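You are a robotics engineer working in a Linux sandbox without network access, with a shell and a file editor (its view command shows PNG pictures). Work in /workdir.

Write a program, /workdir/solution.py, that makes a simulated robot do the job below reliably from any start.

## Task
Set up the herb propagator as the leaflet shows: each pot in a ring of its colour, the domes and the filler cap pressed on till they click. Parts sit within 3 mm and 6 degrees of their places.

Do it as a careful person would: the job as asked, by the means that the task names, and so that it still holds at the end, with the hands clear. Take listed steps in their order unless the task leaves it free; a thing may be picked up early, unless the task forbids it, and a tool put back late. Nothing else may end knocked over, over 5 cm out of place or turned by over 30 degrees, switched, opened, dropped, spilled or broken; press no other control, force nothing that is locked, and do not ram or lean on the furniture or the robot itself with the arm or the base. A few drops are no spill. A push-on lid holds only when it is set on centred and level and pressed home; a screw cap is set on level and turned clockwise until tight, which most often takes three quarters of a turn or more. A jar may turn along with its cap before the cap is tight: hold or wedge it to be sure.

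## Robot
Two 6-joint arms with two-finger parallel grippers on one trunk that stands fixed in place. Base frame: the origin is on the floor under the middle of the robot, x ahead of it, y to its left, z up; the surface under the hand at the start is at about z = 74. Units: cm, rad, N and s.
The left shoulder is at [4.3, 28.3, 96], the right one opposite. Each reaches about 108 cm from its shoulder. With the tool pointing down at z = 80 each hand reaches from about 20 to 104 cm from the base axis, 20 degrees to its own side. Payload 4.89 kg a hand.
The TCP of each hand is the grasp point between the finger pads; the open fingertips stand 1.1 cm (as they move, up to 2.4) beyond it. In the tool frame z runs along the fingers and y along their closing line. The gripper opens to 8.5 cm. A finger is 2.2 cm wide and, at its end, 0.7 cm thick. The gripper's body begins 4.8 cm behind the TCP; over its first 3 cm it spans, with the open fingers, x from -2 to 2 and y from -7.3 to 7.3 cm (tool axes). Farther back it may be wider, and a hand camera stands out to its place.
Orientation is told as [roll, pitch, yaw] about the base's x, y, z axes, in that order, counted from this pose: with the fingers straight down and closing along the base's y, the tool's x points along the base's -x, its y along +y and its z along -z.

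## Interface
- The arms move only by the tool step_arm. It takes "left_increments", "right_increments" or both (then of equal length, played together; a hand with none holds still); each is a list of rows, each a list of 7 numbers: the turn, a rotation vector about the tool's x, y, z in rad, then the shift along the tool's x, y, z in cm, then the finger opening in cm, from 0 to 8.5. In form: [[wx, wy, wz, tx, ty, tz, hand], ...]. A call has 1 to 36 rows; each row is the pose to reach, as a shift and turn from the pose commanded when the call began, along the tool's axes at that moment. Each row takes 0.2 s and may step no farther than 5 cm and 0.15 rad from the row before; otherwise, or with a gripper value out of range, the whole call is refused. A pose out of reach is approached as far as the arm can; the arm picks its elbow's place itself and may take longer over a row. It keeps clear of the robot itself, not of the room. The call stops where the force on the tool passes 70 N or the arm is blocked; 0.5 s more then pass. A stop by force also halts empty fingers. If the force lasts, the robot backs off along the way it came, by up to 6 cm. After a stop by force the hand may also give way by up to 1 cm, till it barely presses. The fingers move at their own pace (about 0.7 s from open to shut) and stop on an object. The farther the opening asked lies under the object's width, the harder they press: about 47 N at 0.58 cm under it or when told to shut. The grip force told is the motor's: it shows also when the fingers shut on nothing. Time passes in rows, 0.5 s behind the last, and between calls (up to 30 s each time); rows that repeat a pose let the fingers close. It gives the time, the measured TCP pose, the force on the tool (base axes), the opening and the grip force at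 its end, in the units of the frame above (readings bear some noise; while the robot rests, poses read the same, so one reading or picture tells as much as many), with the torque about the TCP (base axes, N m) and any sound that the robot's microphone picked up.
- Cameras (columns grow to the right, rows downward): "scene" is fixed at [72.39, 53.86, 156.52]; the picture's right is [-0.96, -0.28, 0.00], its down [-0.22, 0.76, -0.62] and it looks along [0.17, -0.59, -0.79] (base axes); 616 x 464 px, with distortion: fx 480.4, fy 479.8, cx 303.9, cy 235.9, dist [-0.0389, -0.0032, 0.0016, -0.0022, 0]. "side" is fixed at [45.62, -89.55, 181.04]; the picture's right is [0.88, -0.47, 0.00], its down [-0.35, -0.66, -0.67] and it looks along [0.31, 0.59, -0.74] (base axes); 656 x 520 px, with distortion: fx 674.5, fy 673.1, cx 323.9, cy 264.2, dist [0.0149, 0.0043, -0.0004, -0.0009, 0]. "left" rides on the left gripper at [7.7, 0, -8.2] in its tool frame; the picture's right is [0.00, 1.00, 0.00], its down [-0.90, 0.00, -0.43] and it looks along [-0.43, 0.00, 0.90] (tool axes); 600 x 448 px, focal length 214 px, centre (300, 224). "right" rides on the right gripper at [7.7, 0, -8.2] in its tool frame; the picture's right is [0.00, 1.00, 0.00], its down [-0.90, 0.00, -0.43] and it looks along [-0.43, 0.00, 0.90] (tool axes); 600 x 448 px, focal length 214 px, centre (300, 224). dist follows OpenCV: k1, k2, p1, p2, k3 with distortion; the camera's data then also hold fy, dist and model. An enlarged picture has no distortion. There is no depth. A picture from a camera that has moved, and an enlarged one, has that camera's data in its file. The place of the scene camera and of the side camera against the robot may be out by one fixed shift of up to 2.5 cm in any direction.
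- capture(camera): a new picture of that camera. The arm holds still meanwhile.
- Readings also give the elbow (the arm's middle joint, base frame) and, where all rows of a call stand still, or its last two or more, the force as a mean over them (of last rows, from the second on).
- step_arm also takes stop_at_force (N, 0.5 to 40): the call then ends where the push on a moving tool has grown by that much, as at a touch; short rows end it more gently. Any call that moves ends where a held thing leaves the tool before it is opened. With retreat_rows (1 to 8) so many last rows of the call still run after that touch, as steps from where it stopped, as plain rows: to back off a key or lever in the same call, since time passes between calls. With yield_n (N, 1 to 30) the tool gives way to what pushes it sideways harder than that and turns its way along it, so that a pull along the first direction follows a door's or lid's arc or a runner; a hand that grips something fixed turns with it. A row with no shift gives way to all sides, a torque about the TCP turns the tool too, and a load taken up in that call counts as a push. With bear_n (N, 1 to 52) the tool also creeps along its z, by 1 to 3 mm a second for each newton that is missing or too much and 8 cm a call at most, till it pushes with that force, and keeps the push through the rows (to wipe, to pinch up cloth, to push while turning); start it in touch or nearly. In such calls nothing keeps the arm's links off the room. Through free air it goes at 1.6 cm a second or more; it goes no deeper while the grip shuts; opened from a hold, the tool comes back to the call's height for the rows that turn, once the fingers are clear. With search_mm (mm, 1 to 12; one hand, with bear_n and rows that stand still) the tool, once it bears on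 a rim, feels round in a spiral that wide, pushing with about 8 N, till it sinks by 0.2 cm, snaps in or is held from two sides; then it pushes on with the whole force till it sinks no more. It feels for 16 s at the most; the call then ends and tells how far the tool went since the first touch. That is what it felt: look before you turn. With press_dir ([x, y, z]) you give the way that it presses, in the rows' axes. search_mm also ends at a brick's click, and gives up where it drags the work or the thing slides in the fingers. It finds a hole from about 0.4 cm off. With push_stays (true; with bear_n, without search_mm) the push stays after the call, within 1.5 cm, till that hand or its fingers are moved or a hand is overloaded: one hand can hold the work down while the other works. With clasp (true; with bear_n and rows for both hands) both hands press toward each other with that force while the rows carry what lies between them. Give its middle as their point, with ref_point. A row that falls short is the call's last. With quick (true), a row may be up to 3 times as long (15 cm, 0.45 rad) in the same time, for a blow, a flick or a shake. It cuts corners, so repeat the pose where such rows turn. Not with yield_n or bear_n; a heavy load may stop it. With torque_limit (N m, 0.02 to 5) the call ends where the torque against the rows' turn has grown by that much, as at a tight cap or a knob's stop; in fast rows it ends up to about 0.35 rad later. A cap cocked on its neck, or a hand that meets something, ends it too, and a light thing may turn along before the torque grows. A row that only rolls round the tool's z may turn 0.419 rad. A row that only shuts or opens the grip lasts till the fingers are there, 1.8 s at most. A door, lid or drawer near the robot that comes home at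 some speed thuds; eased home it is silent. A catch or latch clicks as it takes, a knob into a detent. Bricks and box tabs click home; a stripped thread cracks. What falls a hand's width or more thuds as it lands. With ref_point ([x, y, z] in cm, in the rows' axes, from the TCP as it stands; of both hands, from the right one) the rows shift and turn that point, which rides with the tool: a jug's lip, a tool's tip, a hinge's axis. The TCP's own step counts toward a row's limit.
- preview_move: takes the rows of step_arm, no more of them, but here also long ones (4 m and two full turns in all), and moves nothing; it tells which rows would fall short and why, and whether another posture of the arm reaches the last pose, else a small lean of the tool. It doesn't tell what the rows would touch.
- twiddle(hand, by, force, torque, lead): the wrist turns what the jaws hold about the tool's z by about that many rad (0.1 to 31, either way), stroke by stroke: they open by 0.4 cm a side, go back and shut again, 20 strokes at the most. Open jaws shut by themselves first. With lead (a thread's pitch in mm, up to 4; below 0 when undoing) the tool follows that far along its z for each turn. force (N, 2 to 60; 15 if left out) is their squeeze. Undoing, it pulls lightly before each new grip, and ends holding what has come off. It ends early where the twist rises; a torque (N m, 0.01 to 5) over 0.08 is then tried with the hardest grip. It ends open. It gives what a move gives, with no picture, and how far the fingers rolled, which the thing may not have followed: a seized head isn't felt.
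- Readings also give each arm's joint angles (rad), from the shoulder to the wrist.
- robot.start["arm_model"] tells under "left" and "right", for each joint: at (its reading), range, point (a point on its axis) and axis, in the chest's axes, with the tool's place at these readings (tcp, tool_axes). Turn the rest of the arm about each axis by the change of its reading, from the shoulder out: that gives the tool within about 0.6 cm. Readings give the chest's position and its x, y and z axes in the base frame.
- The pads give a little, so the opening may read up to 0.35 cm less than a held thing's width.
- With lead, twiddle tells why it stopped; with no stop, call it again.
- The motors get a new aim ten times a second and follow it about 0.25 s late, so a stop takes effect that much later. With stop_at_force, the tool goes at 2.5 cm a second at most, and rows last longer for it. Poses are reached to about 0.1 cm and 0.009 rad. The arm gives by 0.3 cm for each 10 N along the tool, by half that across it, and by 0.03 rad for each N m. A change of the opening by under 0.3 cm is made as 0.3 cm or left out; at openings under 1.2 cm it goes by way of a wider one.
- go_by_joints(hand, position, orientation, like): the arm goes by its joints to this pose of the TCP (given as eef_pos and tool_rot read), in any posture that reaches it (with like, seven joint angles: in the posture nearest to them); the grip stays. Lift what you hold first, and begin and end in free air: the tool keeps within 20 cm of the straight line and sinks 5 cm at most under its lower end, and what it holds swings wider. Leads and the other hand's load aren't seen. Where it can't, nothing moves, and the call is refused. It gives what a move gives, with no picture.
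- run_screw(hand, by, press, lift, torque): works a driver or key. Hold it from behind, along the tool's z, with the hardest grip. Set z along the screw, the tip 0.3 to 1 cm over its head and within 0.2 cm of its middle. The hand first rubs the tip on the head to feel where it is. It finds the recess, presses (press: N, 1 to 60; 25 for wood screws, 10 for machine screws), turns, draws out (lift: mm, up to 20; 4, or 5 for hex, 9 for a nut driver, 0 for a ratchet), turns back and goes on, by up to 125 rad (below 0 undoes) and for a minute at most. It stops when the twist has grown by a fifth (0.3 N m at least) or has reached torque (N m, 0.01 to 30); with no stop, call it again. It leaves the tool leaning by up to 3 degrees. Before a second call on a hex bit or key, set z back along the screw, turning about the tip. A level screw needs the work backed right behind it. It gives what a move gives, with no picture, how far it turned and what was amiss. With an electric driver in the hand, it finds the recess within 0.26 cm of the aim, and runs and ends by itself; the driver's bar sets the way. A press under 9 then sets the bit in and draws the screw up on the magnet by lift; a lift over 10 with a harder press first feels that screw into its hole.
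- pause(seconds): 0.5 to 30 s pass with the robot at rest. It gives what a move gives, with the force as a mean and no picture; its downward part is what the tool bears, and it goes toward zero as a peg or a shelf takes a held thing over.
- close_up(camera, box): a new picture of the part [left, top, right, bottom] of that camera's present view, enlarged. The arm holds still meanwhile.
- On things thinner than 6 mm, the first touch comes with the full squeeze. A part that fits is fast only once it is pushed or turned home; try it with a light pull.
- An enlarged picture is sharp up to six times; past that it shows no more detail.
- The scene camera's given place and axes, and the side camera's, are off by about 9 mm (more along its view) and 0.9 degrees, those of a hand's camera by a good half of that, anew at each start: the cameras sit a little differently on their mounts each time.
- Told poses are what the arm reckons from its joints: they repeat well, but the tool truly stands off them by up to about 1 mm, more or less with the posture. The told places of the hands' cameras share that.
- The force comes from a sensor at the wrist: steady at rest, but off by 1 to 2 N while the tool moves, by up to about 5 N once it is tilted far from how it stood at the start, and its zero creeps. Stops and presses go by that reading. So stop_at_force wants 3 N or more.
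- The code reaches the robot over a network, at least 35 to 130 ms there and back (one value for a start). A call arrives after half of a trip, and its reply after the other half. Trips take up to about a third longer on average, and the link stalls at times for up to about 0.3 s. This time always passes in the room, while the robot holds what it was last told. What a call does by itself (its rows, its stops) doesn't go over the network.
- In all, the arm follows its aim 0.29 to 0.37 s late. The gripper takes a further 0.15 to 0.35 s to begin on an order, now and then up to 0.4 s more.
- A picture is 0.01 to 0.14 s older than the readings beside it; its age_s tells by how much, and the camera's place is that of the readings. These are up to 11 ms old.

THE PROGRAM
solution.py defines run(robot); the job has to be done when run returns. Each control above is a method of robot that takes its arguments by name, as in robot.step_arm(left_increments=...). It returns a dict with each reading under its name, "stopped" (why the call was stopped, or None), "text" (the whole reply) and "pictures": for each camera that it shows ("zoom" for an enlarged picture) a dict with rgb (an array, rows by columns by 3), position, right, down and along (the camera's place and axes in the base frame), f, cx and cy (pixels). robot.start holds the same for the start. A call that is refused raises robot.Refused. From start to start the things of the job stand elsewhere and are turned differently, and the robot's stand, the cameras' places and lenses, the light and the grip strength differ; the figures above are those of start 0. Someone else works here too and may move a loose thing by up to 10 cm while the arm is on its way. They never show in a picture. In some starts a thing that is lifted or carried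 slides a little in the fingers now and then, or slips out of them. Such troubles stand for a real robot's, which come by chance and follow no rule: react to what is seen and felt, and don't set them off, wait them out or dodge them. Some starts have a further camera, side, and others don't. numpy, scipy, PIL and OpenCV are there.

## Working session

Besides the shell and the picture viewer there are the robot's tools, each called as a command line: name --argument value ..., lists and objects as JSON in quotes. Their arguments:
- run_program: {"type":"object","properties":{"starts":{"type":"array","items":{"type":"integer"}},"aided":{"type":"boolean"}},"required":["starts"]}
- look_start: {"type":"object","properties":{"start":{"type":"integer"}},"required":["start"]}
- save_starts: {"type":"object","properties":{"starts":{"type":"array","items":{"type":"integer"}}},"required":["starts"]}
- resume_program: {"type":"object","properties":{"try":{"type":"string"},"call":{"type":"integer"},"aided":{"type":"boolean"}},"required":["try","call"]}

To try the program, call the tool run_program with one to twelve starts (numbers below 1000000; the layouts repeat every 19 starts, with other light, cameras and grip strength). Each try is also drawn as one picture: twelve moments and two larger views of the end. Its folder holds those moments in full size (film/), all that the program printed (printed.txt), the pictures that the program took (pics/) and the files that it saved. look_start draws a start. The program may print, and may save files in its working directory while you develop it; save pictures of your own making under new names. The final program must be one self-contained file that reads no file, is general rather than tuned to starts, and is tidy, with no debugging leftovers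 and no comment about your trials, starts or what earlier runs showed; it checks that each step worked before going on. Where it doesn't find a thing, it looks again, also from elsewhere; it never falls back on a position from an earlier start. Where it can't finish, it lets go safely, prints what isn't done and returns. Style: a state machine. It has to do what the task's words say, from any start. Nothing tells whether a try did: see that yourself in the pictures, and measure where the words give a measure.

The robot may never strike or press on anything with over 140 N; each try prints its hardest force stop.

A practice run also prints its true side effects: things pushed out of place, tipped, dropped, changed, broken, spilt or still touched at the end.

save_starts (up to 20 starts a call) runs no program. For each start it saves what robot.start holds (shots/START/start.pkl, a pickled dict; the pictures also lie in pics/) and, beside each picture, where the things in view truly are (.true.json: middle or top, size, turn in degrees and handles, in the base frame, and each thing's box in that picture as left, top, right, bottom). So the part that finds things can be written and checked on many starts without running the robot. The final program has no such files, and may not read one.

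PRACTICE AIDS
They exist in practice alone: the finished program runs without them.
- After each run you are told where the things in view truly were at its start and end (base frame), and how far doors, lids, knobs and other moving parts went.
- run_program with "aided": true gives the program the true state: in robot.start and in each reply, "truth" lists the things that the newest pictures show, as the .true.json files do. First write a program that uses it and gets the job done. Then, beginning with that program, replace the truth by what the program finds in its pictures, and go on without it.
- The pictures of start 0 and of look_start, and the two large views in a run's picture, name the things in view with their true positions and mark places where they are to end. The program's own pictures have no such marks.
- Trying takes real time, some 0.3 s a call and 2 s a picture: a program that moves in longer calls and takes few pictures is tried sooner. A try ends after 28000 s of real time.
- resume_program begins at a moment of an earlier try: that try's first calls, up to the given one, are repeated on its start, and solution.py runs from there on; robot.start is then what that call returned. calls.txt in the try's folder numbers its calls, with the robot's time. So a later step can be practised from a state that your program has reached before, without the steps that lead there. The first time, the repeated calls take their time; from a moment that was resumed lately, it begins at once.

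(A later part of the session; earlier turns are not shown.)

View /workdir/v/scenes0.png

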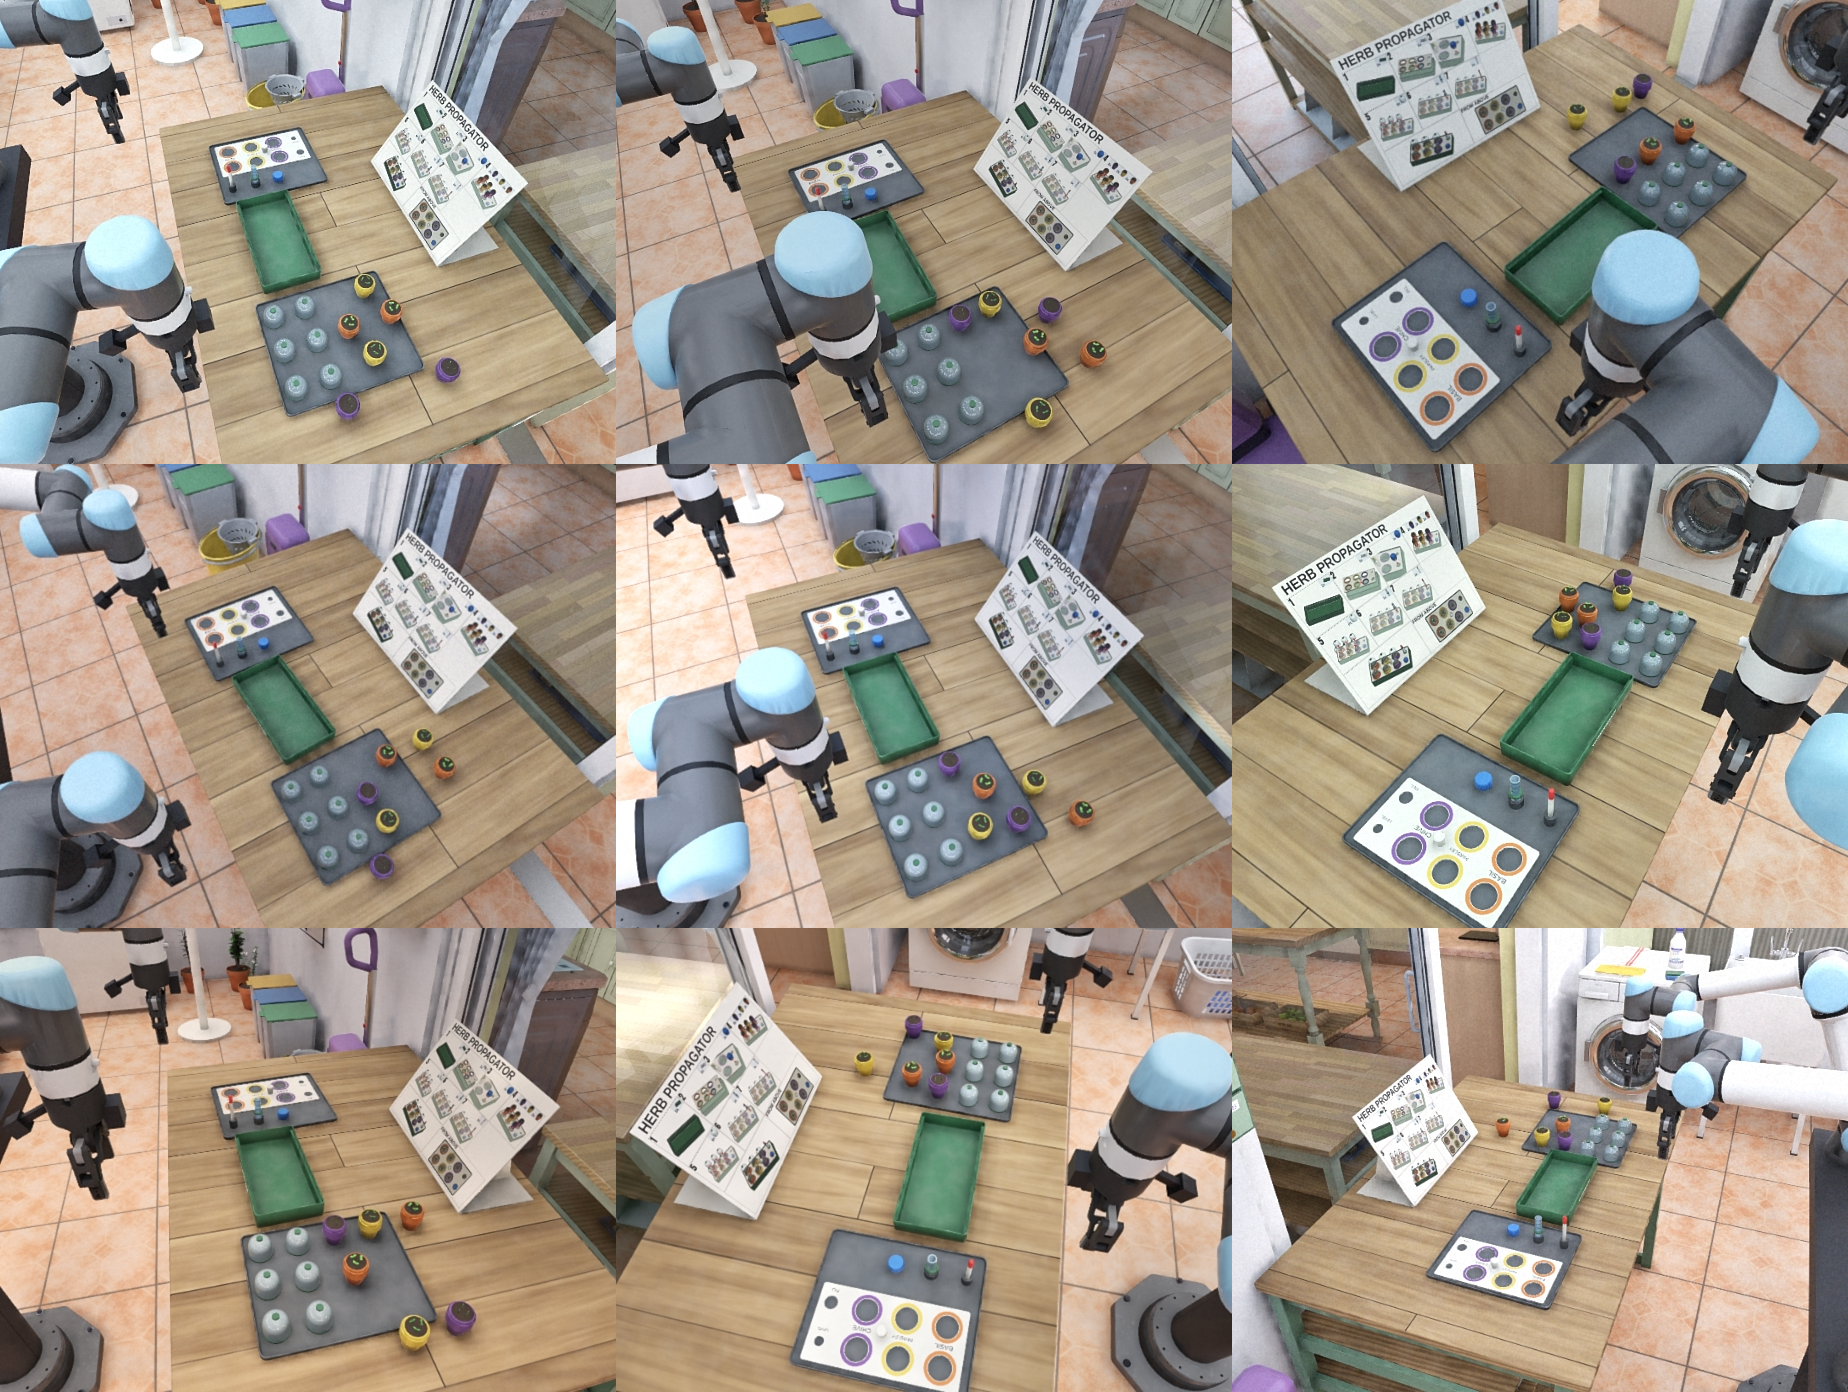

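View /workdir/v/scenes1.png

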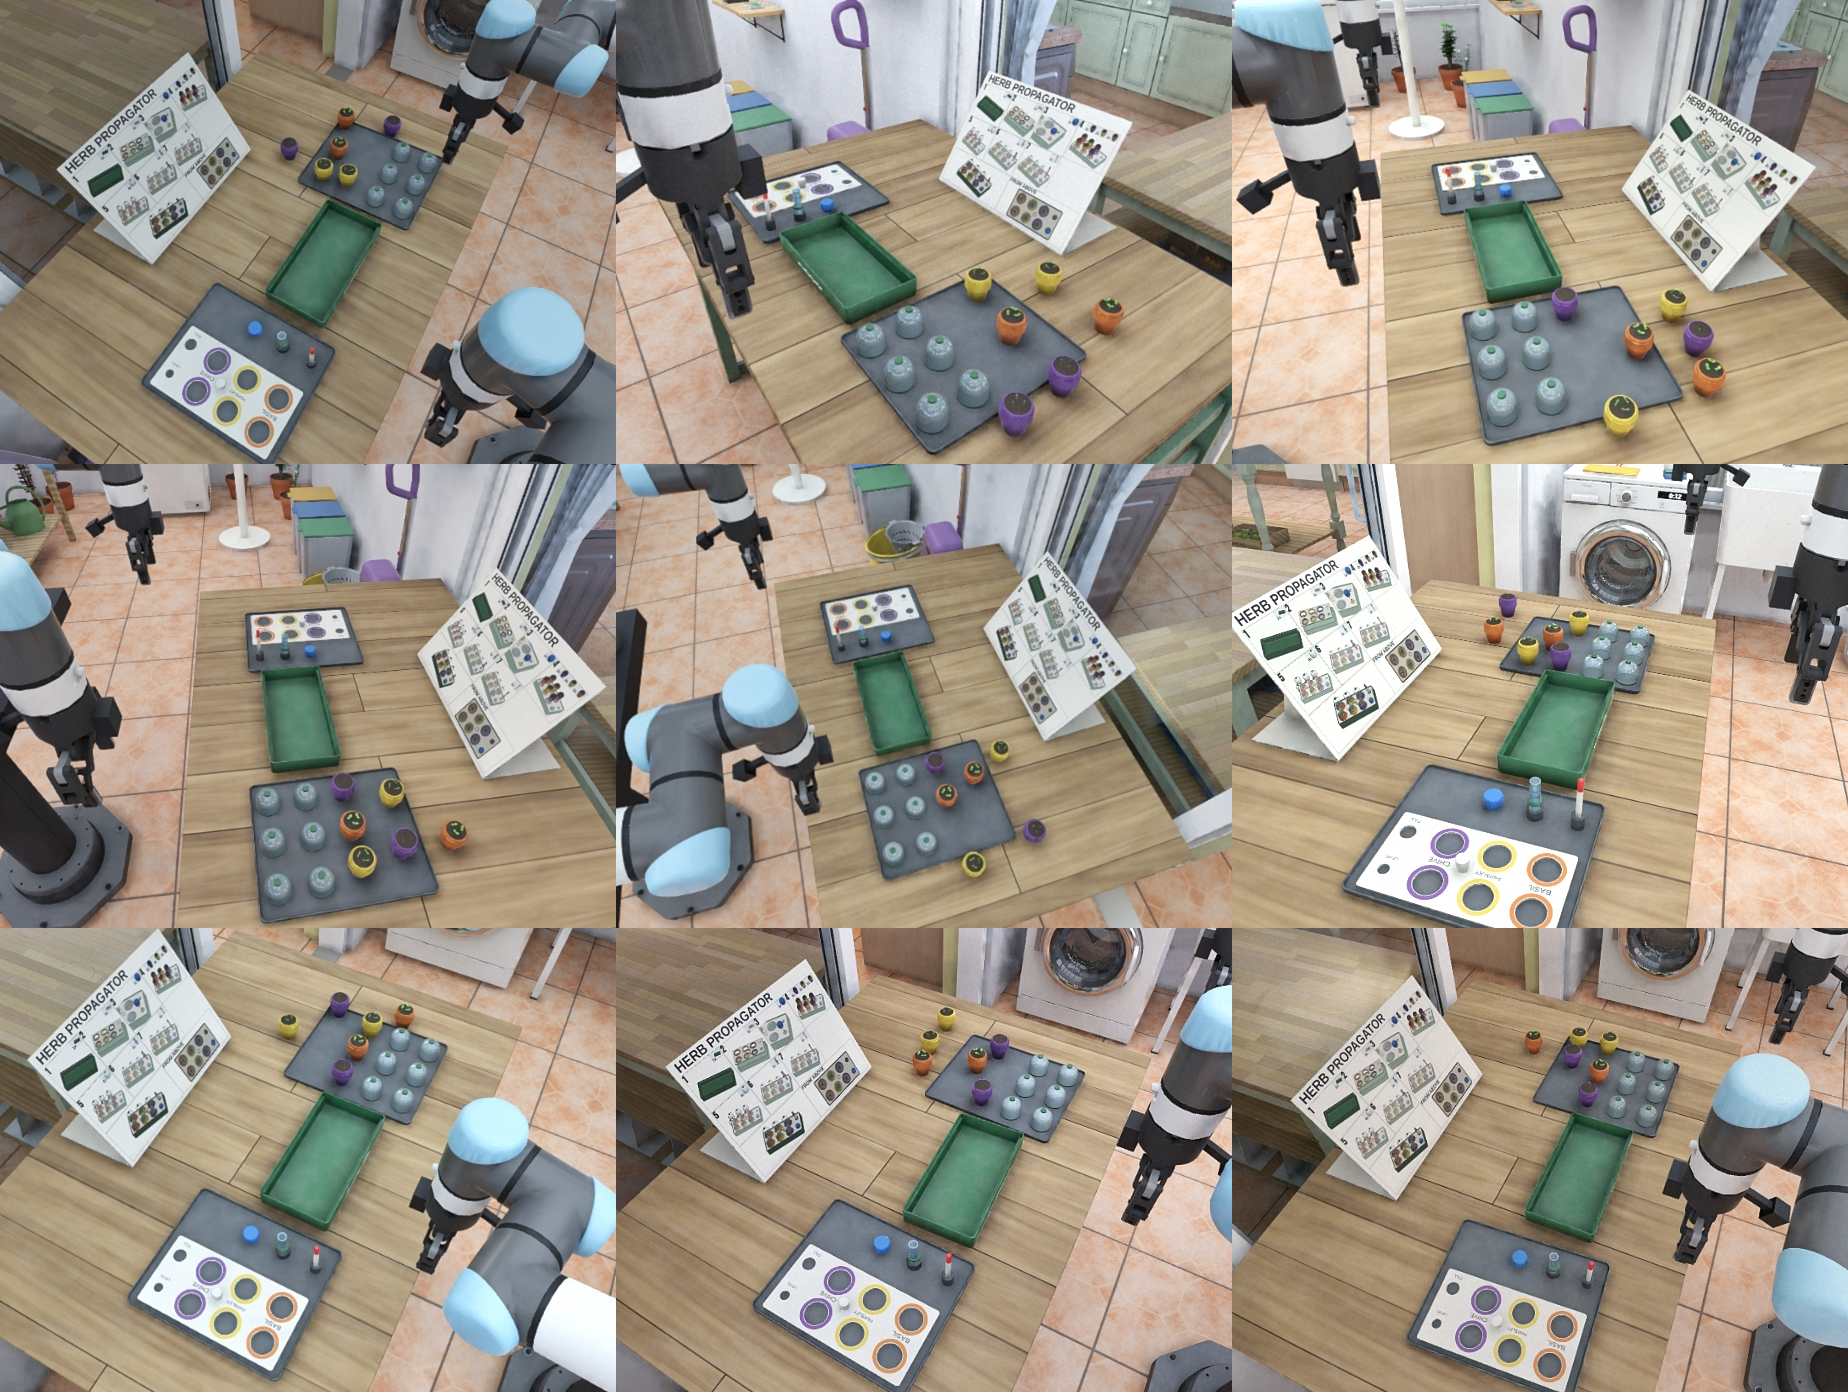

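```bash
cd /workdir; grep -E "^==|trough|deck|float" t0.txt | cut -c1-200
```

```text
== 0 ['scene', 'right', 'left', 'side'] [59.3, 21.71, 102.35] [65.65, -43.51, 100.92] [0.01, 0.01, 96.0] [ 72.39  53.86 156.52] [ 45.62 -89.55 181.04]
    pot deck [88.3, 29.1, 75.8] [28.4, 14.4, 2.9] 1.0 [74.4, 77.3] 
    propagator trough [85.0, -8.0, 76.1] [29.2, 15.2, 4.2] -90.0 [74.0, 78.2] 
    red-tipped float [76.0, 15.8, 79.3] [1.0, 1.0, 9.9] -89.0 [74.4, 84.3] 
== 1 ['scene', 'right', 'left', 'side'] [53.0, 18.38, 104.39] [59.71, -38.93, 101.23] [0.01, -0.01, 95.99] [ 69.64 -66.37 161.68] [ 55.81  48.91 160.63]
    pot deck [88.5, 32.5, 75.8] [28.4, 14.4, 2.9] 0.0 [74.4, 77.3] 
    propagator trough [83.0, -3.2, 76.1] [29.2, 15.2, 4.2] -90.0 [74.0, 78.2] 
    red-tipped float [76.0, 19.3, 79.3] [1.0, 1.0, 9.9] -90.0 [74.4, 84.3] 
== 2 ['scene', 'right', 'left', 'side'] [58.32, 27.14, 99.22] [65.17, -28.76, 103.5] [-0.0, 0.0, 96.01] [ 60.67 -53.26 158.87] [ 57.04 103.02 166.61]
    pot deck [88.3, 43.9, 75.8] [28.4, 14.4, 2.9] 1.0 [74.4, 77.3] 
    propagator trough [82.8, 6.9, 76.1] [29.2, 15.2, 4.2] -92.0 [74.0, 78.2] 
    red-tipped float [76.0, 30.5, 79.3] [1.0, 1.0, 9.9] -89.0 [74.4, 84.3] 
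== 3 ['scene', 'right', 'left', 'side'] [56.23, 21.5, 98.8] [60.73, -31.66, 107.58] [-0.03, 0.01, 95.99] [ 45.53  40.51 160.36] [ 62.38 -64.44 160.44]
    pot deck [87.8, 32.9, 75.8] [28.4, 14.4, 2.9] 2.0 [74.4, 77.3] 
    propagator trough [82.7, -3.4, 76.1] [29.2, 15.2, 4.2] -87.0 [74.0, 78.2] 
    red-tipped float [75.7, 19.3, 79.3] [1.0, 1.0, 9.9] -88.0 [74.4, 84.3] 
== 4 ['scene', 'right', 'left', 'side'] [64.23, 7.72, 100.81] [50.49, -41.64, 99.32] [-0.0, -0.0, 96.0] [ 63.51 -66.29 168.26] [ 58.29  52.94 197.06]
    pot deck [88.5, 22.5, 75.8] [28.4, 14.4, 2.9] 0.0 [74.4, 77.3] 
    propagator trough [84.8, -13.1, 76.1] [29.2, 15.2, 4.2] -87.0 [74.0, 78.2] 
    red-tipped float [76.0, 9.3, 79.3] [1.0, 1.0, 9.9] -90.0 [74.4, 84.3] 
== 5 ['scene', 'right', 'left', 'side'] [59.84, 21.75, 109.2] [64.33, -30.3, 98.43] [0.0, -0.02, 96.02] [ 68.53 -62.45 160.33] [ 56.74  68.24 137.38]
    pot deck [88.5, 32.5, 75.8] [28.4, 14.4, 2.9] 0.0 [74.4, 77.3] 
    propagator trough [85.0, -3.0, 76.1] [29.2, 15.2, 4.2] -90.0 [74.0, 78.2] 
    red-tipped float [76.0, 19.3, 79.3] [1.0, 1.0, 9.9] -90.0 [74.4, 84.3] 
== 6 ['scene', 'right', 'left', 'side'] [53.66, 16.4, 104.37] [63.51, -27.68, 101.58] [0.01, -0.01, 96.03] [ 55.72  57.21 152.4 ] [ 64.42 -72.99 152.52]
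    pot deck [88.5, 32.5, 75.8] [28.4, 14.4, 2.9] 0.0 [74.4, 77.3] 
    propagator trough [84.4, -2.9, 76.1] [29.2, 15.2, 4.2] -89.0 [74.0, 78.2] 
    red-tipped float [76.0, 19.3, 79.3] [1.0, 1.0, 9.9] -90.0 [74.4, 84.3] 
== 7 ['scene', 'right', 'left', 'side'] [62.64, 16.33, 105.0] [53.73, -27.04, 102.78] [0.01, -0.0, 96.0] [ 72.02 -81.05 145.64] [ 73.5   62.41 155.29]
    pot deck [87.4, 33.4, 75.8] [28.4, 14.4, 2.9] 4.0 [74.4, 77.3] 
    propagator trough [83.3, -3.3, 76.1] [29.2, 15.2, 4.2] -88.0 [74.0, 78.2] 
    red-tipped float [75.8, 19.5, 79.3] [1.0, 1.0, 9.9] -86.0 [74.4, 84.3] 
== 8 ['scene', 'right', 'left', 'side'] [61.69, 17.5, 104.99] [69.16, -29.82, 100.78] [-0.01, 0.01, 96.0] [ 78.34  51.81 161.96] [ 75.83 -81.94 137.18]
    pot deck [88.5, 32.5, 75.8] [28.4, 14.4, 2.9] 0.0 [74.4, 77.3] 
    propagator trough [85.0, -3.0, 76.1] [29.2, 15.2, 4.2] -90.0 [74.0, 78.2] 
    red-tipped float [76.0, 19.3, 79.3] [1.0, 1.0, 9.9] -90.0 [74.4, 84.3] 
== 9 ['scene', 'right', 'left', 'side'] [54.23, 14.26, 107.45] [72.65, -33.43, 98.42] [0.0, -0.01, 95.99] [ 41.24 129.75 178.98] [ 61.7   68.89 140.29]
    pot deck [88.5, 32.5, 75.8] [28.4, 14.4, 2.9] 0.0 [74.4, 77.3] 
    propagator trough [85.0, -3.0, 76.1] [29.2, 15.2, 4.2] -90.0 [74.0, 78.2] 
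    red-tipped float [76.0, 19.3, 79.3] [1.0, 1.0, 9.9] -90.0 [74.4, 84.3] 
== 10 ['scene', 'right', 'left', 'side'] [53.69, 16.24, 103.9] [69.47, -32.35, 101.3] [-0.0, 0.01, 95.99] [ 63.36  38.07 167.44] [ 44.29  77.78 228.12]
    pot deck [88.5, 27.5, 75.8] [28.4, 14.4, 2.9] 0.0 [74.4, 77.3] 
    propagator trough [85.0, -8.0, 76.1] [29.2, 15.2, 4.2] -90.0 [74.0, 78.2] 
    red-tipped float [76.0, 14.3, 79.3] [1.0, 1.0, 9.9] -90.0 [74.4, 84.3] 
== 11 ['scene', 'right', 'left', 'side'] [54.84, 11.59, 101.46] [54.27, -42.31, 107.02] [0.01, 0.01, 96.0] [ 49.09 -84.62 136.71] [ 71.35  43.9  167.07]
    pot deck [88.5, 27.5, 75.8] [28.4, 14.4, 2.9] 0.0 [74.4, 77.3] 
    propagator trough [82.7, -8.4, 76.1] [29.2, 15.2, 4.2] -89.0 [74.0, 78.2] 
    red-tipped float [76.0, 14.3, 79.3] [1.0, 1.0, 9.9] -90.0 [74.4, 84.3] 
== 12 ['scene', 'right', 'left', 'side'] [62.01, 29.76, 104.43] [58.4, -21.27, 101.17] [-0.0, 0.01, 96.0] [ 68.76 -72.94 137.45] [125.44 -57.52 150.25]
    pot deck [88.2, 44.2, 75.8] [28.4, 14.4, 2.9] 0.0 [74.4, 77.3] 
    propagator trough [85.0, 7.0, 76.1] [29.2, 15.2, 4.2] -90.0 [74.0, 78.2] 
    red-tipped float [75.7, 31.1, 79.3] [1.0, 1.0, 9.9] -90.0 [74.4, 84.3] 
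== 13 ['scene', 'right', 'left', 'side'] [53.02, 18.11, 104.0] [53.0, -34.76, 103.59] [-0.02, -0.0, 96.0] [ 75.89 -71.07 150.19] [ 71.22  63.85 150.19]
    pot deck [88.5, 32.5, 75.8] [28.4, 14.4, 2.9] 0.0 [74.4, 77.3] 
    propagator trough [83.6, -4.0, 76.1] [29.2, 15.2, 4.2] -89.0 [74.0, 78.2] 
    red-tipped float [76.0, 19.3, 79.3] [1.0, 1.0, 9.9] -90.0 [74.4, 84.3] 
== 14 ['scene', 'right', 'left', 'side'] [61.38, 24.37, 108.0] [64.76, -26.56, 101.6] [-0.01, -0.01, 96.0] [ 74.66 -55.55 165.42] [ 62.98  48.92 165.32]
    pot deck [87.9, 38.6, 75.8] [28.4, 14.4, 2.9] 0.0 [74.4, 77.3] 
    propagator trough [85.0, 2.0, 76.1] [29.2, 15.2, 4.2] -90.0 [74.0, 78.2] 
    red-tipped float [75.5, 25.4, 79.3] [1.0, 1.0, 9.9] -90.0 [74.4, 84.3] 
== 15 ['scene', 'right', 'left', 'side'] [51.86, 21.21, 105.74] [68.31, -36.62, 105.08] [0.01, -0.01, 96.01] [ 65.47  79.77 137.04] [ 27.71  77.35 230.78]
    pot deck [88.5, 37.5, 75.8] [28.4, 14.4, 2.9] 0.0 [74.4, 77.3] 
    propagator trough [85.0, 2.0, 76.1] [29.2, 15.2, 4.2] -90.0 [74.0, 78.2] 
    red-tipped float [76.0, 24.3, 79.3] [1.0, 1.0, 9.9] -90.0 [74.4, 84.3] 
== 16 ['scene', 'right', 'left', 'side'] [58.2, 15.89, 99.44] [37.12, -64.37, 101.21] [0.01, 0.0, 96.0] [ 61.18  55.89 175.52] [ 67.68 -96.69 160.31]
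    pot deck [88.5, 32.5, 75.8] [28.4, 14.4, 2.9] 0.0 [74.4, 77.3] 
    propagator trough [85.0, -3.0, 76.1] [29.2, 15.2, 4.2] -90.0 [74.0, 78.2] 
    red-tipped float [76.0, 19.3, 79.3] [1.0, 1.0, 9.9] -90.0 [74.4, 84.3] 
== 17 ['scene', 'right', 'left', 'side'] [53.07, 17.99, 104.08] [52.89, -27.04, 107.48] [-0.01, 0.0, 95.99] [ 58.21  64.87 158.09] [ 63.83 -58.79 158.18]
    pot deck [88.5, 42.5, 75.8] [28.4, 14.4, 2.9] 0.0 [74.4, 77.3] 
    propagator trough [83.2, 7.1, 76.1] [29.2, 15.2, 4.2] -87.0 [74.0, 78.2] 
    red-tipped float [76.0, 29.3, 79.3] [1.0, 1.0, 9.9] -90.0 [74.4, 84.3] 
== 18 ['scene', 'right', 'left', 'side'] [63.1, 22.8, 103.2] [57.41, -21.62, 108.32] [0.02, -0.01, 95.99] [ 69.16  59.16 160.45] [ 52.07 -73.41 186.74]
    pot deck [87.1, 38.8, 75.8] [28.4, 14.4, 2.9] 3.0 [74.4, 77.3] 
    propagator trough [85.0, 2.0, 76.1] [29.2, 15.2, 4.2] -90.0 [74.0, 78.2] 
    red-tipped float [75.4, 24.9, 79.3] [1.0, 1.0, 9.9] -87.0 [74.4, 84.3] 
```

```bash
cd /workdir; cat > lib0.py <<'E'
import numpy as np, cv2, pickle
from scipy.spatial.transform import Rotation as Rot
R0=np.diag([-1.,1,-1])
def rot(rpy): return Rot.from_euler('xyz',rpy).as_matrix()@R0
class A:
    def __init__(s,robot):
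        s.r=robot; s.last=robot.start
        s.p={h:np.array(robot.start[h+'_eef_pos'],float) for h in('left','right')}
        s.R={h:rot(robot.start[h+'_tool_rot']) for h in('left','right')}
        s.g={h:8.5 for h in('left','right')}
    def go(s,h,p,rpy=None,g=None,step=4,**kw):
        p=np.array(p,float); R=s.R[h] if rpy is None else rot(rpy)
        g=s.g[h] if g is None else g
        t=s.R[h].T@(p-s.p[h]); w=Rot.from_matrix(s.R[h].T@R).as_rotvec()
        n=int(max(1,np.ceil(np.linalg.norm(t)/step),np.ceil(np.linalg.norm(w)/.13)))
        rows=[[*(w*i/n),*(t*i/n),g] for i in range(1,n+1)]
        o=s.r.step_arm(**{h+'_increments':np.array(rows).tolist()},**kw)
        s.p[h]=p;s.R[h]=R;s.g[h]=g;s.last=o
        print(h,p,rpy,g,'->',o[h+'_eef_pos'],o[h+'_tool_rot'],o[h+'_ft_force'],o[h+'_finger_gap'],o['stopped'],list(o.get('pictures',{})),o['time'])
        return o
def save(name,pic):
    cv2.imwrite(name+'.png',pic['rgb'][...,::-1]); pickle.dump(pic,open(name+'.pkl','wb'))
E
cat lib0.py > solution.py; cat >> solution.py <<'E'
def run(robot):
    a=A(robot)
    o=robot.close_up(camera='scene',box=[20,40,290,280]); print(o['text'], o.keys()); save('z0',o['pictures']['zoom'])
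    o=a.go('left',[88,-3,112],[0,-0.55,0]); print(o['text'])
    o=robot.capture(camera='left'); save('l0',o['pictures']['left'])
    for i,b in enumerate([[180,100,420,280]]):
        o=robot.close_up(camera='left',box=b); save(f'l0z{i}',o['pictures']['zoom']); print({k:(v if k!='rgb' else v.shape) for k,v in o['pictures']['zoom'].items()})
    print(robot.start['truth'] if 'truth' in robot.start else None)
E
```

```text
(no output)
```

run_program --starts '[6]' --aided true

```text
start 6: the program ran to its end; ended at 4 s after 4 calls; force stops 0; side effects: none; picture: runs/002_start6/film.png
truly, at the start (base frame, cm): propagator trough middle [84.4, -2.9, 76.1], turned -89.0 degrees; gauge tube middle [83.0, 19.3, 78.2], turned -90.0 degrees; red-tipped float middle [76.0, 19.3, 79.3], turned -90.0 degrees; pot deck middle [88.5, 32.5, 75.8], turned 0.0 degrees; orange basil pot middle [102.3, -34.5, 77.1], turned -68.0 degrees; orange basil pot middle [95.4, -31.0, 77.1], turned 179.0 degrees; yellow parsley pot middle [91.3, -42.1, 77.1], turned -90.0 degrees; yellow parsley pot middle [98.9, -24.9, 77.1], turned -90.0 degrees; purple chive pot middle [94.5, -49.6, 76.7], turned 91.0 degrees; purple chive pot middle [91.3, -24.9, 77.1], turned -90.0 degrees; clear dome middle [83.7, -24.9, 76.8], turned -90.0 degrees; clear dome middle [83.7, -33.5, 76.8], turned -90.0 degrees; blue filler cap middle [90.0, 19.3, 75.6], turned -90.0 degrees; clear dome middle [83.7, -42.1, 76.8], turned -90.0 degrees; clear dome middle [76.1, -24.9, 76.8], turned -90.0 degrees; clear dome middle [76.1, -33.5, 76.8], turned -90.0 degrees
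truly, at the end (base frame, cm): propagator trough middle [84.4, -2.9, 76.1], turned -89.0 degrees; gauge tube middle [83.0, 19.3, 78.2], turned -90.0 degrees; red-tipped float middle [76.0, 19.3, 79.3], turned -90.0 degrees; pot deck middle [88.5, 32.5, 75.8], turned 0.0 degrees; orange basil pot middle [102.3, -34.5, 77.1], turned -68.0 degrees; orange basil pot middle [95.4, -31.0, 77.1], turned 179.0 degrees; yellow parsley pot middle [91.3, -42.1, 77.1], turned -90.0 degrees; yellow parsley pot middle [98.9, -24.9, 77.1], turned -90.0 degrees; purple chive pot middle [94.5, -49.6, 76.7], turned 91.0 degrees; purple chive pot middle [91.3, -24.9, 77.1], turned -90.0 degrees; clear dome middle [83.7, -24.9, 76.8], turned -90.0 degrees; clear dome middle [83.7, -33.5, 76.8], turned -90.0 degrees; blue filler cap middle [90.0, 19.3, 75.6], turned -90.0 degrees; clear dome middle [83.7, -42.1, 76.8], turned -90.0 degrees; clear dome middle [76.1, -24.9, 76.8], turned -90.0 degrees; clear dome middle [76.1, -33.5, 76.8], turned -90.0 degrees
0001, -0.0001], [0.0001, 1.0, 0.0], [0.0001, 0.0, 1.0]]
{'position': array([ 77.18,  -3.08, 114.88]), 'right': array([-0.0012,  1.    , -0.0013]), 'down': array([0.5456, 0.0017, 0.8381]), 'along': array([ 8.381e-01,  2.000e-04, -5.456e-01]), 'f': 533.5, 'cx': 300.0, 'cy': 308.6, 'age_s': 0.015, 'rgb': (448, 600, 3)}
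[{'name': 'propagator trough', 'centre': [84.4, -2.9, 76.1], 'size': [29.2, 15.2, 4.2], 'yaw': -89.0, 'tilt': 0, 'foot_top_z': [74.0, 78.2]}, {'name': 'gauge tube', 'centre': [83.0, 19.3, 78.2], 'size': [2.5, 2.5, 7.6], 'yaw': -90.0, 'tilt': 0, 'foot_top_z': [74.4, 82.0]}, {'name': 'red-tipped float', 'centre': [76.0, 19.3, 79.3], 'size': [1.0, 1.0, 9.9], 'yaw': -90.0, 'tilt': 0, 'foot_top_z': [74.4, 84.3]}, {'name': 'pot deck', 'centre': [88.5, 32.5, 75.8], 'size': [28.4, 14.4, 2.9], 'yaw': 0.0, 'tilt': 0, 'foot_top_z': [74.4, 77.3]}, {'name': 'orange basil pot', 'centre': [102.3, -34.5, 77.1], 'size': [4.8, 4.8, 5.4], 'yaw': -68.0, 'tilt': 0, 'foot_top_z': [74.4, 79.8]}, {'name': 'orange basil pot', 'centre': [95.4, -31.0, 77.1], 'size': [4.8, 4.8, 5.4], 'yaw': 179.0, 'tilt': 0, 'foot_top_z': [74.4, 79.8]}, {'name': 'yellow parsley pot', 'centre': [91.3, -42.1, 77.1], 'size': [4.8, 4.8, 5.4], 'yaw': -90.0, 'tilt': 0, 'foot_top_z': [74.4, 79.8]}, {'name': 'yellow parsley pot', 'centre': [98.9, -24.9, 77.1], 'size': [4.8, 4.8, 5.4], 'yaw': -90.0, 'tilt': 0, 'foot_top_z': [74.4, 79.8]}, {'name': 'purple chive pot', 'centre': [94.5, -49.6, 76.7], 'size': [4.8, 4.8, 5.4], 'yaw': 91.0, 'tilt': 0, 'foot_top_z': [74.0, 79.4]}, {'name': 'purple chive pot', 'centre': [91.3, -24.9, 77.1], 'size': [4.8, 4.8, 5.4], 'yaw': -90.0, 'tilt': 0, 'foot_top_z': [74.4, 79.8]}, {'name': 'clear dome', 'centre': [83.7, -24.9, 76.8], 'size': [4.9, 4.9, 4.8], 'yaw': -90.0, 'tilt': 0, 'foot_top_z': [74.4, 79.2]}, {'name': 'clear dome', 'centre': [83.7, -33.5, 76.8], 'size': [4.9, 4.9, 4.8], 'yaw': -90.0, 'tilt': 0, 'foot_top_z': [74.4, 79.2]}, {'name': 'blue filler cap', 'centre': [90.0, 19.3, 75.6], 'size': [3.2, 3.2, 2.4], 'yaw': -90.0, 'tilt': 0, 'foot_top_z': [74.4, 76.8]}, {'name': 'clear dome',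 'centre': [83.7, -42.1, 76.8], 'size': [4.9, 4.9, 4.8], 'yaw': -90.0, 'tilt': 0, 'foot_top_z': [74.4, 79.2]}, {'name': 'clear dome', 'centre': [76.1, -24.9, 76.8], 'size': [4.9, 4.9, 4.8], 'yaw': -90.0, 'tilt': 0, 'foot_top_z': [74.4, 79.2]}, {'name': 'clear dome', 'centre': [76.1, -33.5, 76.8], 'size': [4.9, 4.9, 4.8], 'yaw': -90.0, 'tilt': 0, 'foot_top_z': [74.4, 79.2]}]
```

```bash
cd /workdir; ls -R runs; cut -c1-300 runs/002_start6/printed.txt | head -70; cat runs/002_start6/calls.txt
```

```text
runs:
002_start6

runs/002_start6:
calls.txt
film
film.png
l0.pkl
l0.png
l0z0.pkl
l0z0.png
pics
printed.txt
solution.py
z0.pkl
z0.png

runs/002_start6/film:
00_0s.png
01_0s.png
02_0s.png
03_0s.png
04_0s.png
05_0s.png
06_4s.png
07_4s.png
08_4s.png
09_4s.png
10_4s.png
11_4s.png

runs/002_start6/pics:
000_left.json
000_left.png
000_right.json
000_right.png
000_scene.json
000_scene.png
000_side.json
000_side.png
001_zoom.json
001_zoom.png
003_left.json
003_left.png
004_zoom.json
004_zoom.png
1.89 times; it has an f, cx and cy of its own dict_keys(['stopped', 'text', '1.89 times; it has an f, cx and cy of its own', 'truth', 'pictures'])
left [ 88.  -3. 112.] [0, -0.55, 0] 8.5 -> [87.99, -3.09, 111.96] [0.0, -0.55, 0.002] [0.8, 0.1, -0.2] 8.53 None [] 3.2
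time: 3.2
left_eef_pos: [87.99, -3.09, 111.96]
left_tool_rot: [0.0, -0.55, 0.002]
left_ft_force: [0.8, 0.1, -0.2]
left_torque: [0.02, 0.02, -0.03]
left_finger_gap: 8.53
left_grip_force: 0.1
left_joint angles: [0.414, 0.937, 0.0, 0.464, 1.913, 1.782, 0.361]
left_elbow: [37.08, 27.61, 121.1]
right_eef_pos: [63.51, -27.7, 101.57]
right_tool_rot: [0.0, 0.0, -0.002]
right_ft_force: [0.0, -0.1, 0.0]
right_torque: [0.04, 0.02, -0.02]
right_finger_gap: 8.53
right_grip_force: 0.1
right_joint angles: [0.016, 0.243, 0.0, 1.625, 1.868, 1.573, 0.019]
right_elbow: [16.21, -41.1, 137.19]
left joints allow a turn about the tool's z of: [3.316, -2.618]
chest position: [0.02, -0.02, 96.03]
chest axes: [[1.0, -0.0001, -0.0001], [0.0001, 1.0, 0.0], [0.0001, 0.0, 1.0]]
{'position': array([ 77.18,  -3.08, 114.88]), 'right': array([-0.0012,  1.    , -0.0013]), 'down': array([0.5456, 0.0017, 0.8381]), 'along': array([ 8.381e-01,  2.000e-04, -5.456e-01]), 'f': 533.5, 'cx': 300.0, 'cy': 308.6, 'age_s': 0.015, 'rgb': (448, 600, 3)}
[{'name': 'propagator trough', 'centre': [84.4, -2.9, 76.1], 'size': [29.2, 15.2, 4.2], 'yaw': -89.0, 'tilt': 0, 'foot_top_z': [74.0, 78.2]}, {'name': 'gauge tube', 'centre': [83.0, 19.3, 78.2], 'size': [2.5, 2.5, 7.6], 'yaw': -90.0, 'tilt': 0, 'foot_top_z': [74.4, 82.0]}, {'name': 'red-tipped float
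1 0.1 s close_up
2 3.2 s step_arm
3 3.4 s capture
4 3.5 s close_up
```

View /workdir/runs/002_start6/l0z0.png

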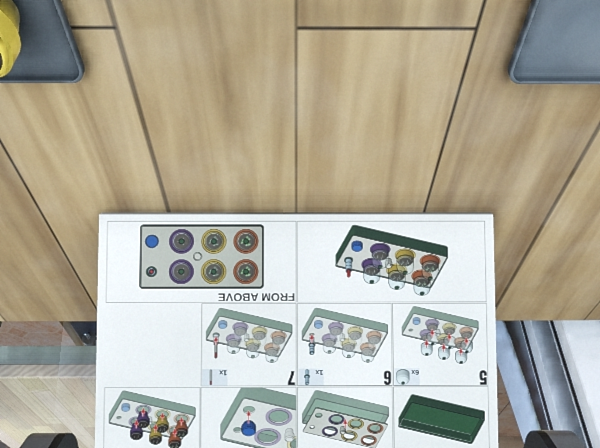

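View /workdir/runs/002_start6/l0.png

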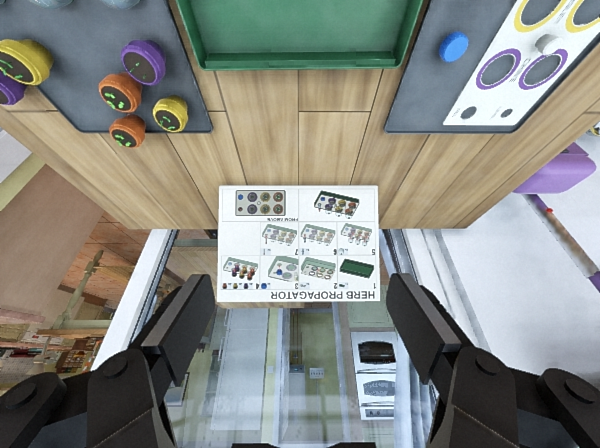

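View /workdir/runs/002_start6/z0.png

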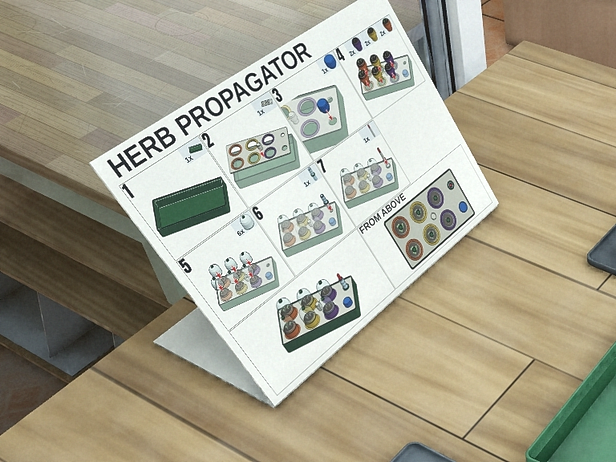

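```bash
cd /workdir; cat lib0.py > solution.py; cat >> solution.py <<'E'
def shot(robot,h,name,boxes=()):
    o=robot.capture(camera=h); save(name,o['pictures'][h])
    for i,b in enumerate(boxes):
        o=robot.close_up(camera=h,box=b); save(f'{name}z{i}',o['pictures']['zoom'])
def proj(pic,P):
    d=np.array(P)-pic['position']; z=d@pic['along']
    return np.array([pic['cx']+pic['f']*(d@pic['right'])/z,pic['cy']+pic['f']*(d@pic['down'])/z]),z
def zoomat(robot,h,name,items):
    o=robot.capture(camera=h); pic=o['pictures'][h]; save(name,pic)
    for i,(P,r) in enumerate(items):
        uv,z=proj(pic,P); w=max(50,r*pic['f']/z); hh=w*448/600
        u=np.clip(uv[0],w,600-w); v=np.clip(uv[1],hh,448-hh)
        o=robot.close_up(camera=h,box=[int(u-w),int(v-hh),int(u+w),int(v+hh)]); save(f'{name}z{i}',o['pictures']['zoom'])
def run(robot):
    a=A(robot)
    o=a.go('left',[96,-3,108],[0,-0.55,0])
    shot(robot,'left','lf',[[200+65*i-15,200+55*j-10,200+65*i+85,200+55*j+65] for j in range(3) for i in range(3)])
    a.go('left',[74,19.3,100],[0,-0.55,0])
    a.go('left',[66,21.3,88],[0,-0.6,0])
    zoomat(robot,'left','pa',[([76,19.3,79],8),([83,19.3,78],6),([90,19.3,75.6],4),([88.5,32.5,76],12)])
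    a.go('left',[80,19.3,100],[0,0,0])
    a.go('left',[84,19.3,92],[0,0,0])
    zoomat(robot,'left','pb',[([76,19.3,79],8),([83,19.3,78],6),([90,19.3,75.6],4)])
    a.go('left',[90,32.5,92],[0,0.44,0])
    zoomat(robot,'left','pc',[([88.5,32.5,76],17),([98,32.5,76],7),([90,32.5,76],7),([76,19.3,79],8),([83,19.3,78],6),([90,19.3,75.6],4)])
    a.go('left',[70,32.5,102],[0,0,0])
    a.go('right',[66,-33,86],[0,-0.6,0])
    zoomat(robot,'right','pd',[([76.1,-33.5,76.8],4),([76.1,-24.9,76.8],4),([91.3,-24.9,77],4),([91.3,-42.1,77],4),([84,-3,77],14)])
    a.go('right',[66,-3,92],[0,-0.6,0])
    zoomat(robot,'right','pe',[([84,-3,76],16),([90,-14,76],5),([90,8,76],5),([77,-3,76],6)])
    a.go('right',[88,-3,96],[0,0.44,0])
    zoomat(robot,'right','pf',[([84,-3,76],16),([84,-14,76],8),([84,8,76],8)])
    a.go('right',[92,-33,92],[0,0.2,0])
    zoomat(robot,'right','pg',[([83.7,-33.5,76.8],4),([95.4,-31,77],4),([91.3,-24.9,77],4),([91.3,-42.1,77],4)])
E
```

```text
(no output)
```

run_program --starts '[6]'

```text
start 6: the program ran to its end; ended at 33 s after 57 calls; force stops 0; side effects: none; picture: runs/003_start6/film.png
truly, at the start (base frame, cm): propagator trough middle [84.4, -2.9, 76.1], turned -89.0 degrees; gauge tube middle [83.0, 19.3, 78.2], turned -90.0 degrees; red-tipped float middle [76.0, 19.3, 79.3], turned -90.0 degrees; pot deck middle [88.5, 32.5, 75.8], turned 0.0 degrees; orange basil pot middle [102.3, -34.5, 77.1], turned -68.0 degrees; orange basil pot middle [95.4, -31.0, 77.1], turned 179.0 degrees; yellow parsley pot middle [91.3, -42.1, 77.1], turned -90.0 degrees; yellow parsley pot middle [98.9, -24.9, 77.1], turned -90.0 degrees; purple chive pot middle [94.5, -49.6, 76.7], turned 91.0 degrees; purple chive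 pot middle [91.3, -24.9, 77.1], turned -90.0 degrees; clear dome middle [83.7, -24.9, 76.8], turned -90.0 degrees; clear dome middle [83.7, -33.5, 76.8], turned -90.0 degrees; blue filler cap middle [90.0, 19.3, 75.6], turned -90.0 degrees; clear dome middle [83.7, -42.1, 76.8], turned -90.0 degrees; clear dome middle [76.1, -24.9, 76.8], turned -90.0 degrees; clear dome middle [76.1, -33.5, 76.8], turned -90.0 degrees
truly, at the end (base frame, cm): propagator trough middle [84.4, -2.9, 76.1], turned -89.0 degrees; gauge tube middle [83.0, 19.3, 78.2], turned -90.0 degrees; red-tipped float middle [76.0, 19.3, 79.3], turned -90.0 degrees; pot deck middle [88.5, 32.5, 75.8], turned 0.0 degrees; orange basil pot middle [102.3, -34.5, 77.1], turned -68.0 degrees; orange basil pot middle [95.4, -31.0, 77.1], turned 179.0 degrees; yellow parsley pot middle [91.3, -42.1, 77.1], turned -90.0 degrees; yellow parsley pot middle [98.9, -24.9, 77.1], turned -90.0 degrees; purple chive pot middle [94.5, -49.6, 76.7], turned 91.0 degrees; purple chive pot middle [91.3, -24.9, 77.1], turned -90.0 degrees; clear dome middle [83.7, -24.9, 76.8], turned -90.0 degrees; clear dome middle [83.7, -33.5, 76.8], turned -90.0 degrees; blue filler cap middle [90.0, 19.3, 75.6], turned -90.0 degrees; clear dome middle [83.7, -42.1, 76.8], turned -90.0 degrees; clear dome middle [76.1, -24.9, 76.8], turned -90.0 degrees; clear dome middle [76.1, -33.5, 76.8], turned -90.0 degrees
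left [ 96.  -3. 108.] [0, -0.55, 0] 8.5 -> [92.7, -1.53, 107.64] [-0.005, -0.51, 0.004] [1.0, 0.7, -0.3] 8.53 None [] 3.2
left [ 74.   19.3 100. ] [0, -0.55, 0] 8.5 -> [70.42, 20.8, 100.54] [-0.004, -0.51, 0.004] [1.1, 0.5, 0.0] 8.53 None [] 8.4
left [66.  21.3 88. ] [0, -0.6, 0] 8.5 -> [61.99, 22.73, 88.82] [0.002, -0.562, -0.002] [1.2, 0.4, 0.1] 8.53 None [] 9.9
left [ 80.   19.3 100. ] [0, 0, 0] 8.5 -> [76.32, 20.84, 100.26] [-0.004, 0.04, 0.0] [0.0, -0.4, 0.0] 8.53 None [] 13.2
left [84.  19.3 92. ] [0, 0, 0] 8.5 -> [80.0, 20.79, 92.19] [-0.002, 0.042, 0.0] [-0.2, -0.4, 0.5] 8.53 None [] 14.6
left [90.  32.5 92. ] [0, 0.44, 0] 8.5 -> [84.86, 31.84, 91.9] [0.0, 0.396, 0.0] [-1.1, -1.2, -0.2] 8.53 None [] 17.0
left [ 70.   32.5 102. ] [0, 0, 0] 8.5 -> [64.57, 31.83, 101.0] [-0.004, -0.04, -0.002] [-0.1, -0.2, 0.0] 8.53 None [] 21.1
right [ 66. -33.  86.] [0, -0.6, 0] 8.5 -> [66.05, -33.0, 86.06] [0.0, -0.6, 0.0] [1.1, -0.5, 0.3] 8.53 None [] 22.9
right [66. -3. 92.] [0, -0.6, 0] 8.5 -> [65.98, -3.05, 91.98] [-0.004, -0.6, 0.0] [1.1, -1.0, -0.2] 8.53 None [] 26.2
right [88. -3. 96.] [0, 0.44, 0] 8.5 -> [81.99, -3.08, 94.92] [0.002, 0.16, -0.004] [0.0, -0.2, 0.4] 8.53 None [] 29.4
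right [ 92. -33.  92.] [0, 0.2, 0] 8.5 -> [86.94, -33.09, 92.11] [0.005, -0.079, 0.0] [0.3, 0.6, -0.3] 8.53 None [] 32.4
```

```bash
cd /workdir; cat > mont.py <<'E'
import sys
from PIL import Image
out,cols,rotate=sys.argv[1],int(sys.argv[2]),int(sys.argv[3])
ims=[Image.open(f).convert('RGB').rotate(rotate) for f in sys.argv[4:]]
w=max(i.width for i in ims);h=max(i.height for i in ims)
W=Image.new('RGB',(w*min(cols,len(ims)),h*((len(ims)+cols-1)//cols)))
for k,i in enumerate(ims): W.paste(i,(w*(k%cols),h*(k//cols)))
W.save(out)
E
cd runs/003_start6; python3 ../../mont.py ../../v/a.png 3 180 lfz{8,7,6,5,4,3,2,1,0}.png; python3 ../../mont.py ../../v/b.png 3 180 pa.png paz*.png pb.png pbz*.png;  python3 ../../mont.py ../../v/c.png 3 180 pc.png pcz*.png; python3 ../../mont.py ../../v/d.png 3 180 pd.png pdz*.png pgz[012].png; python3 ../../mont.py ../../v/e.png 3 180 pe.png pez*.png pf.png pfz*.png
```

```text
(no output)
```

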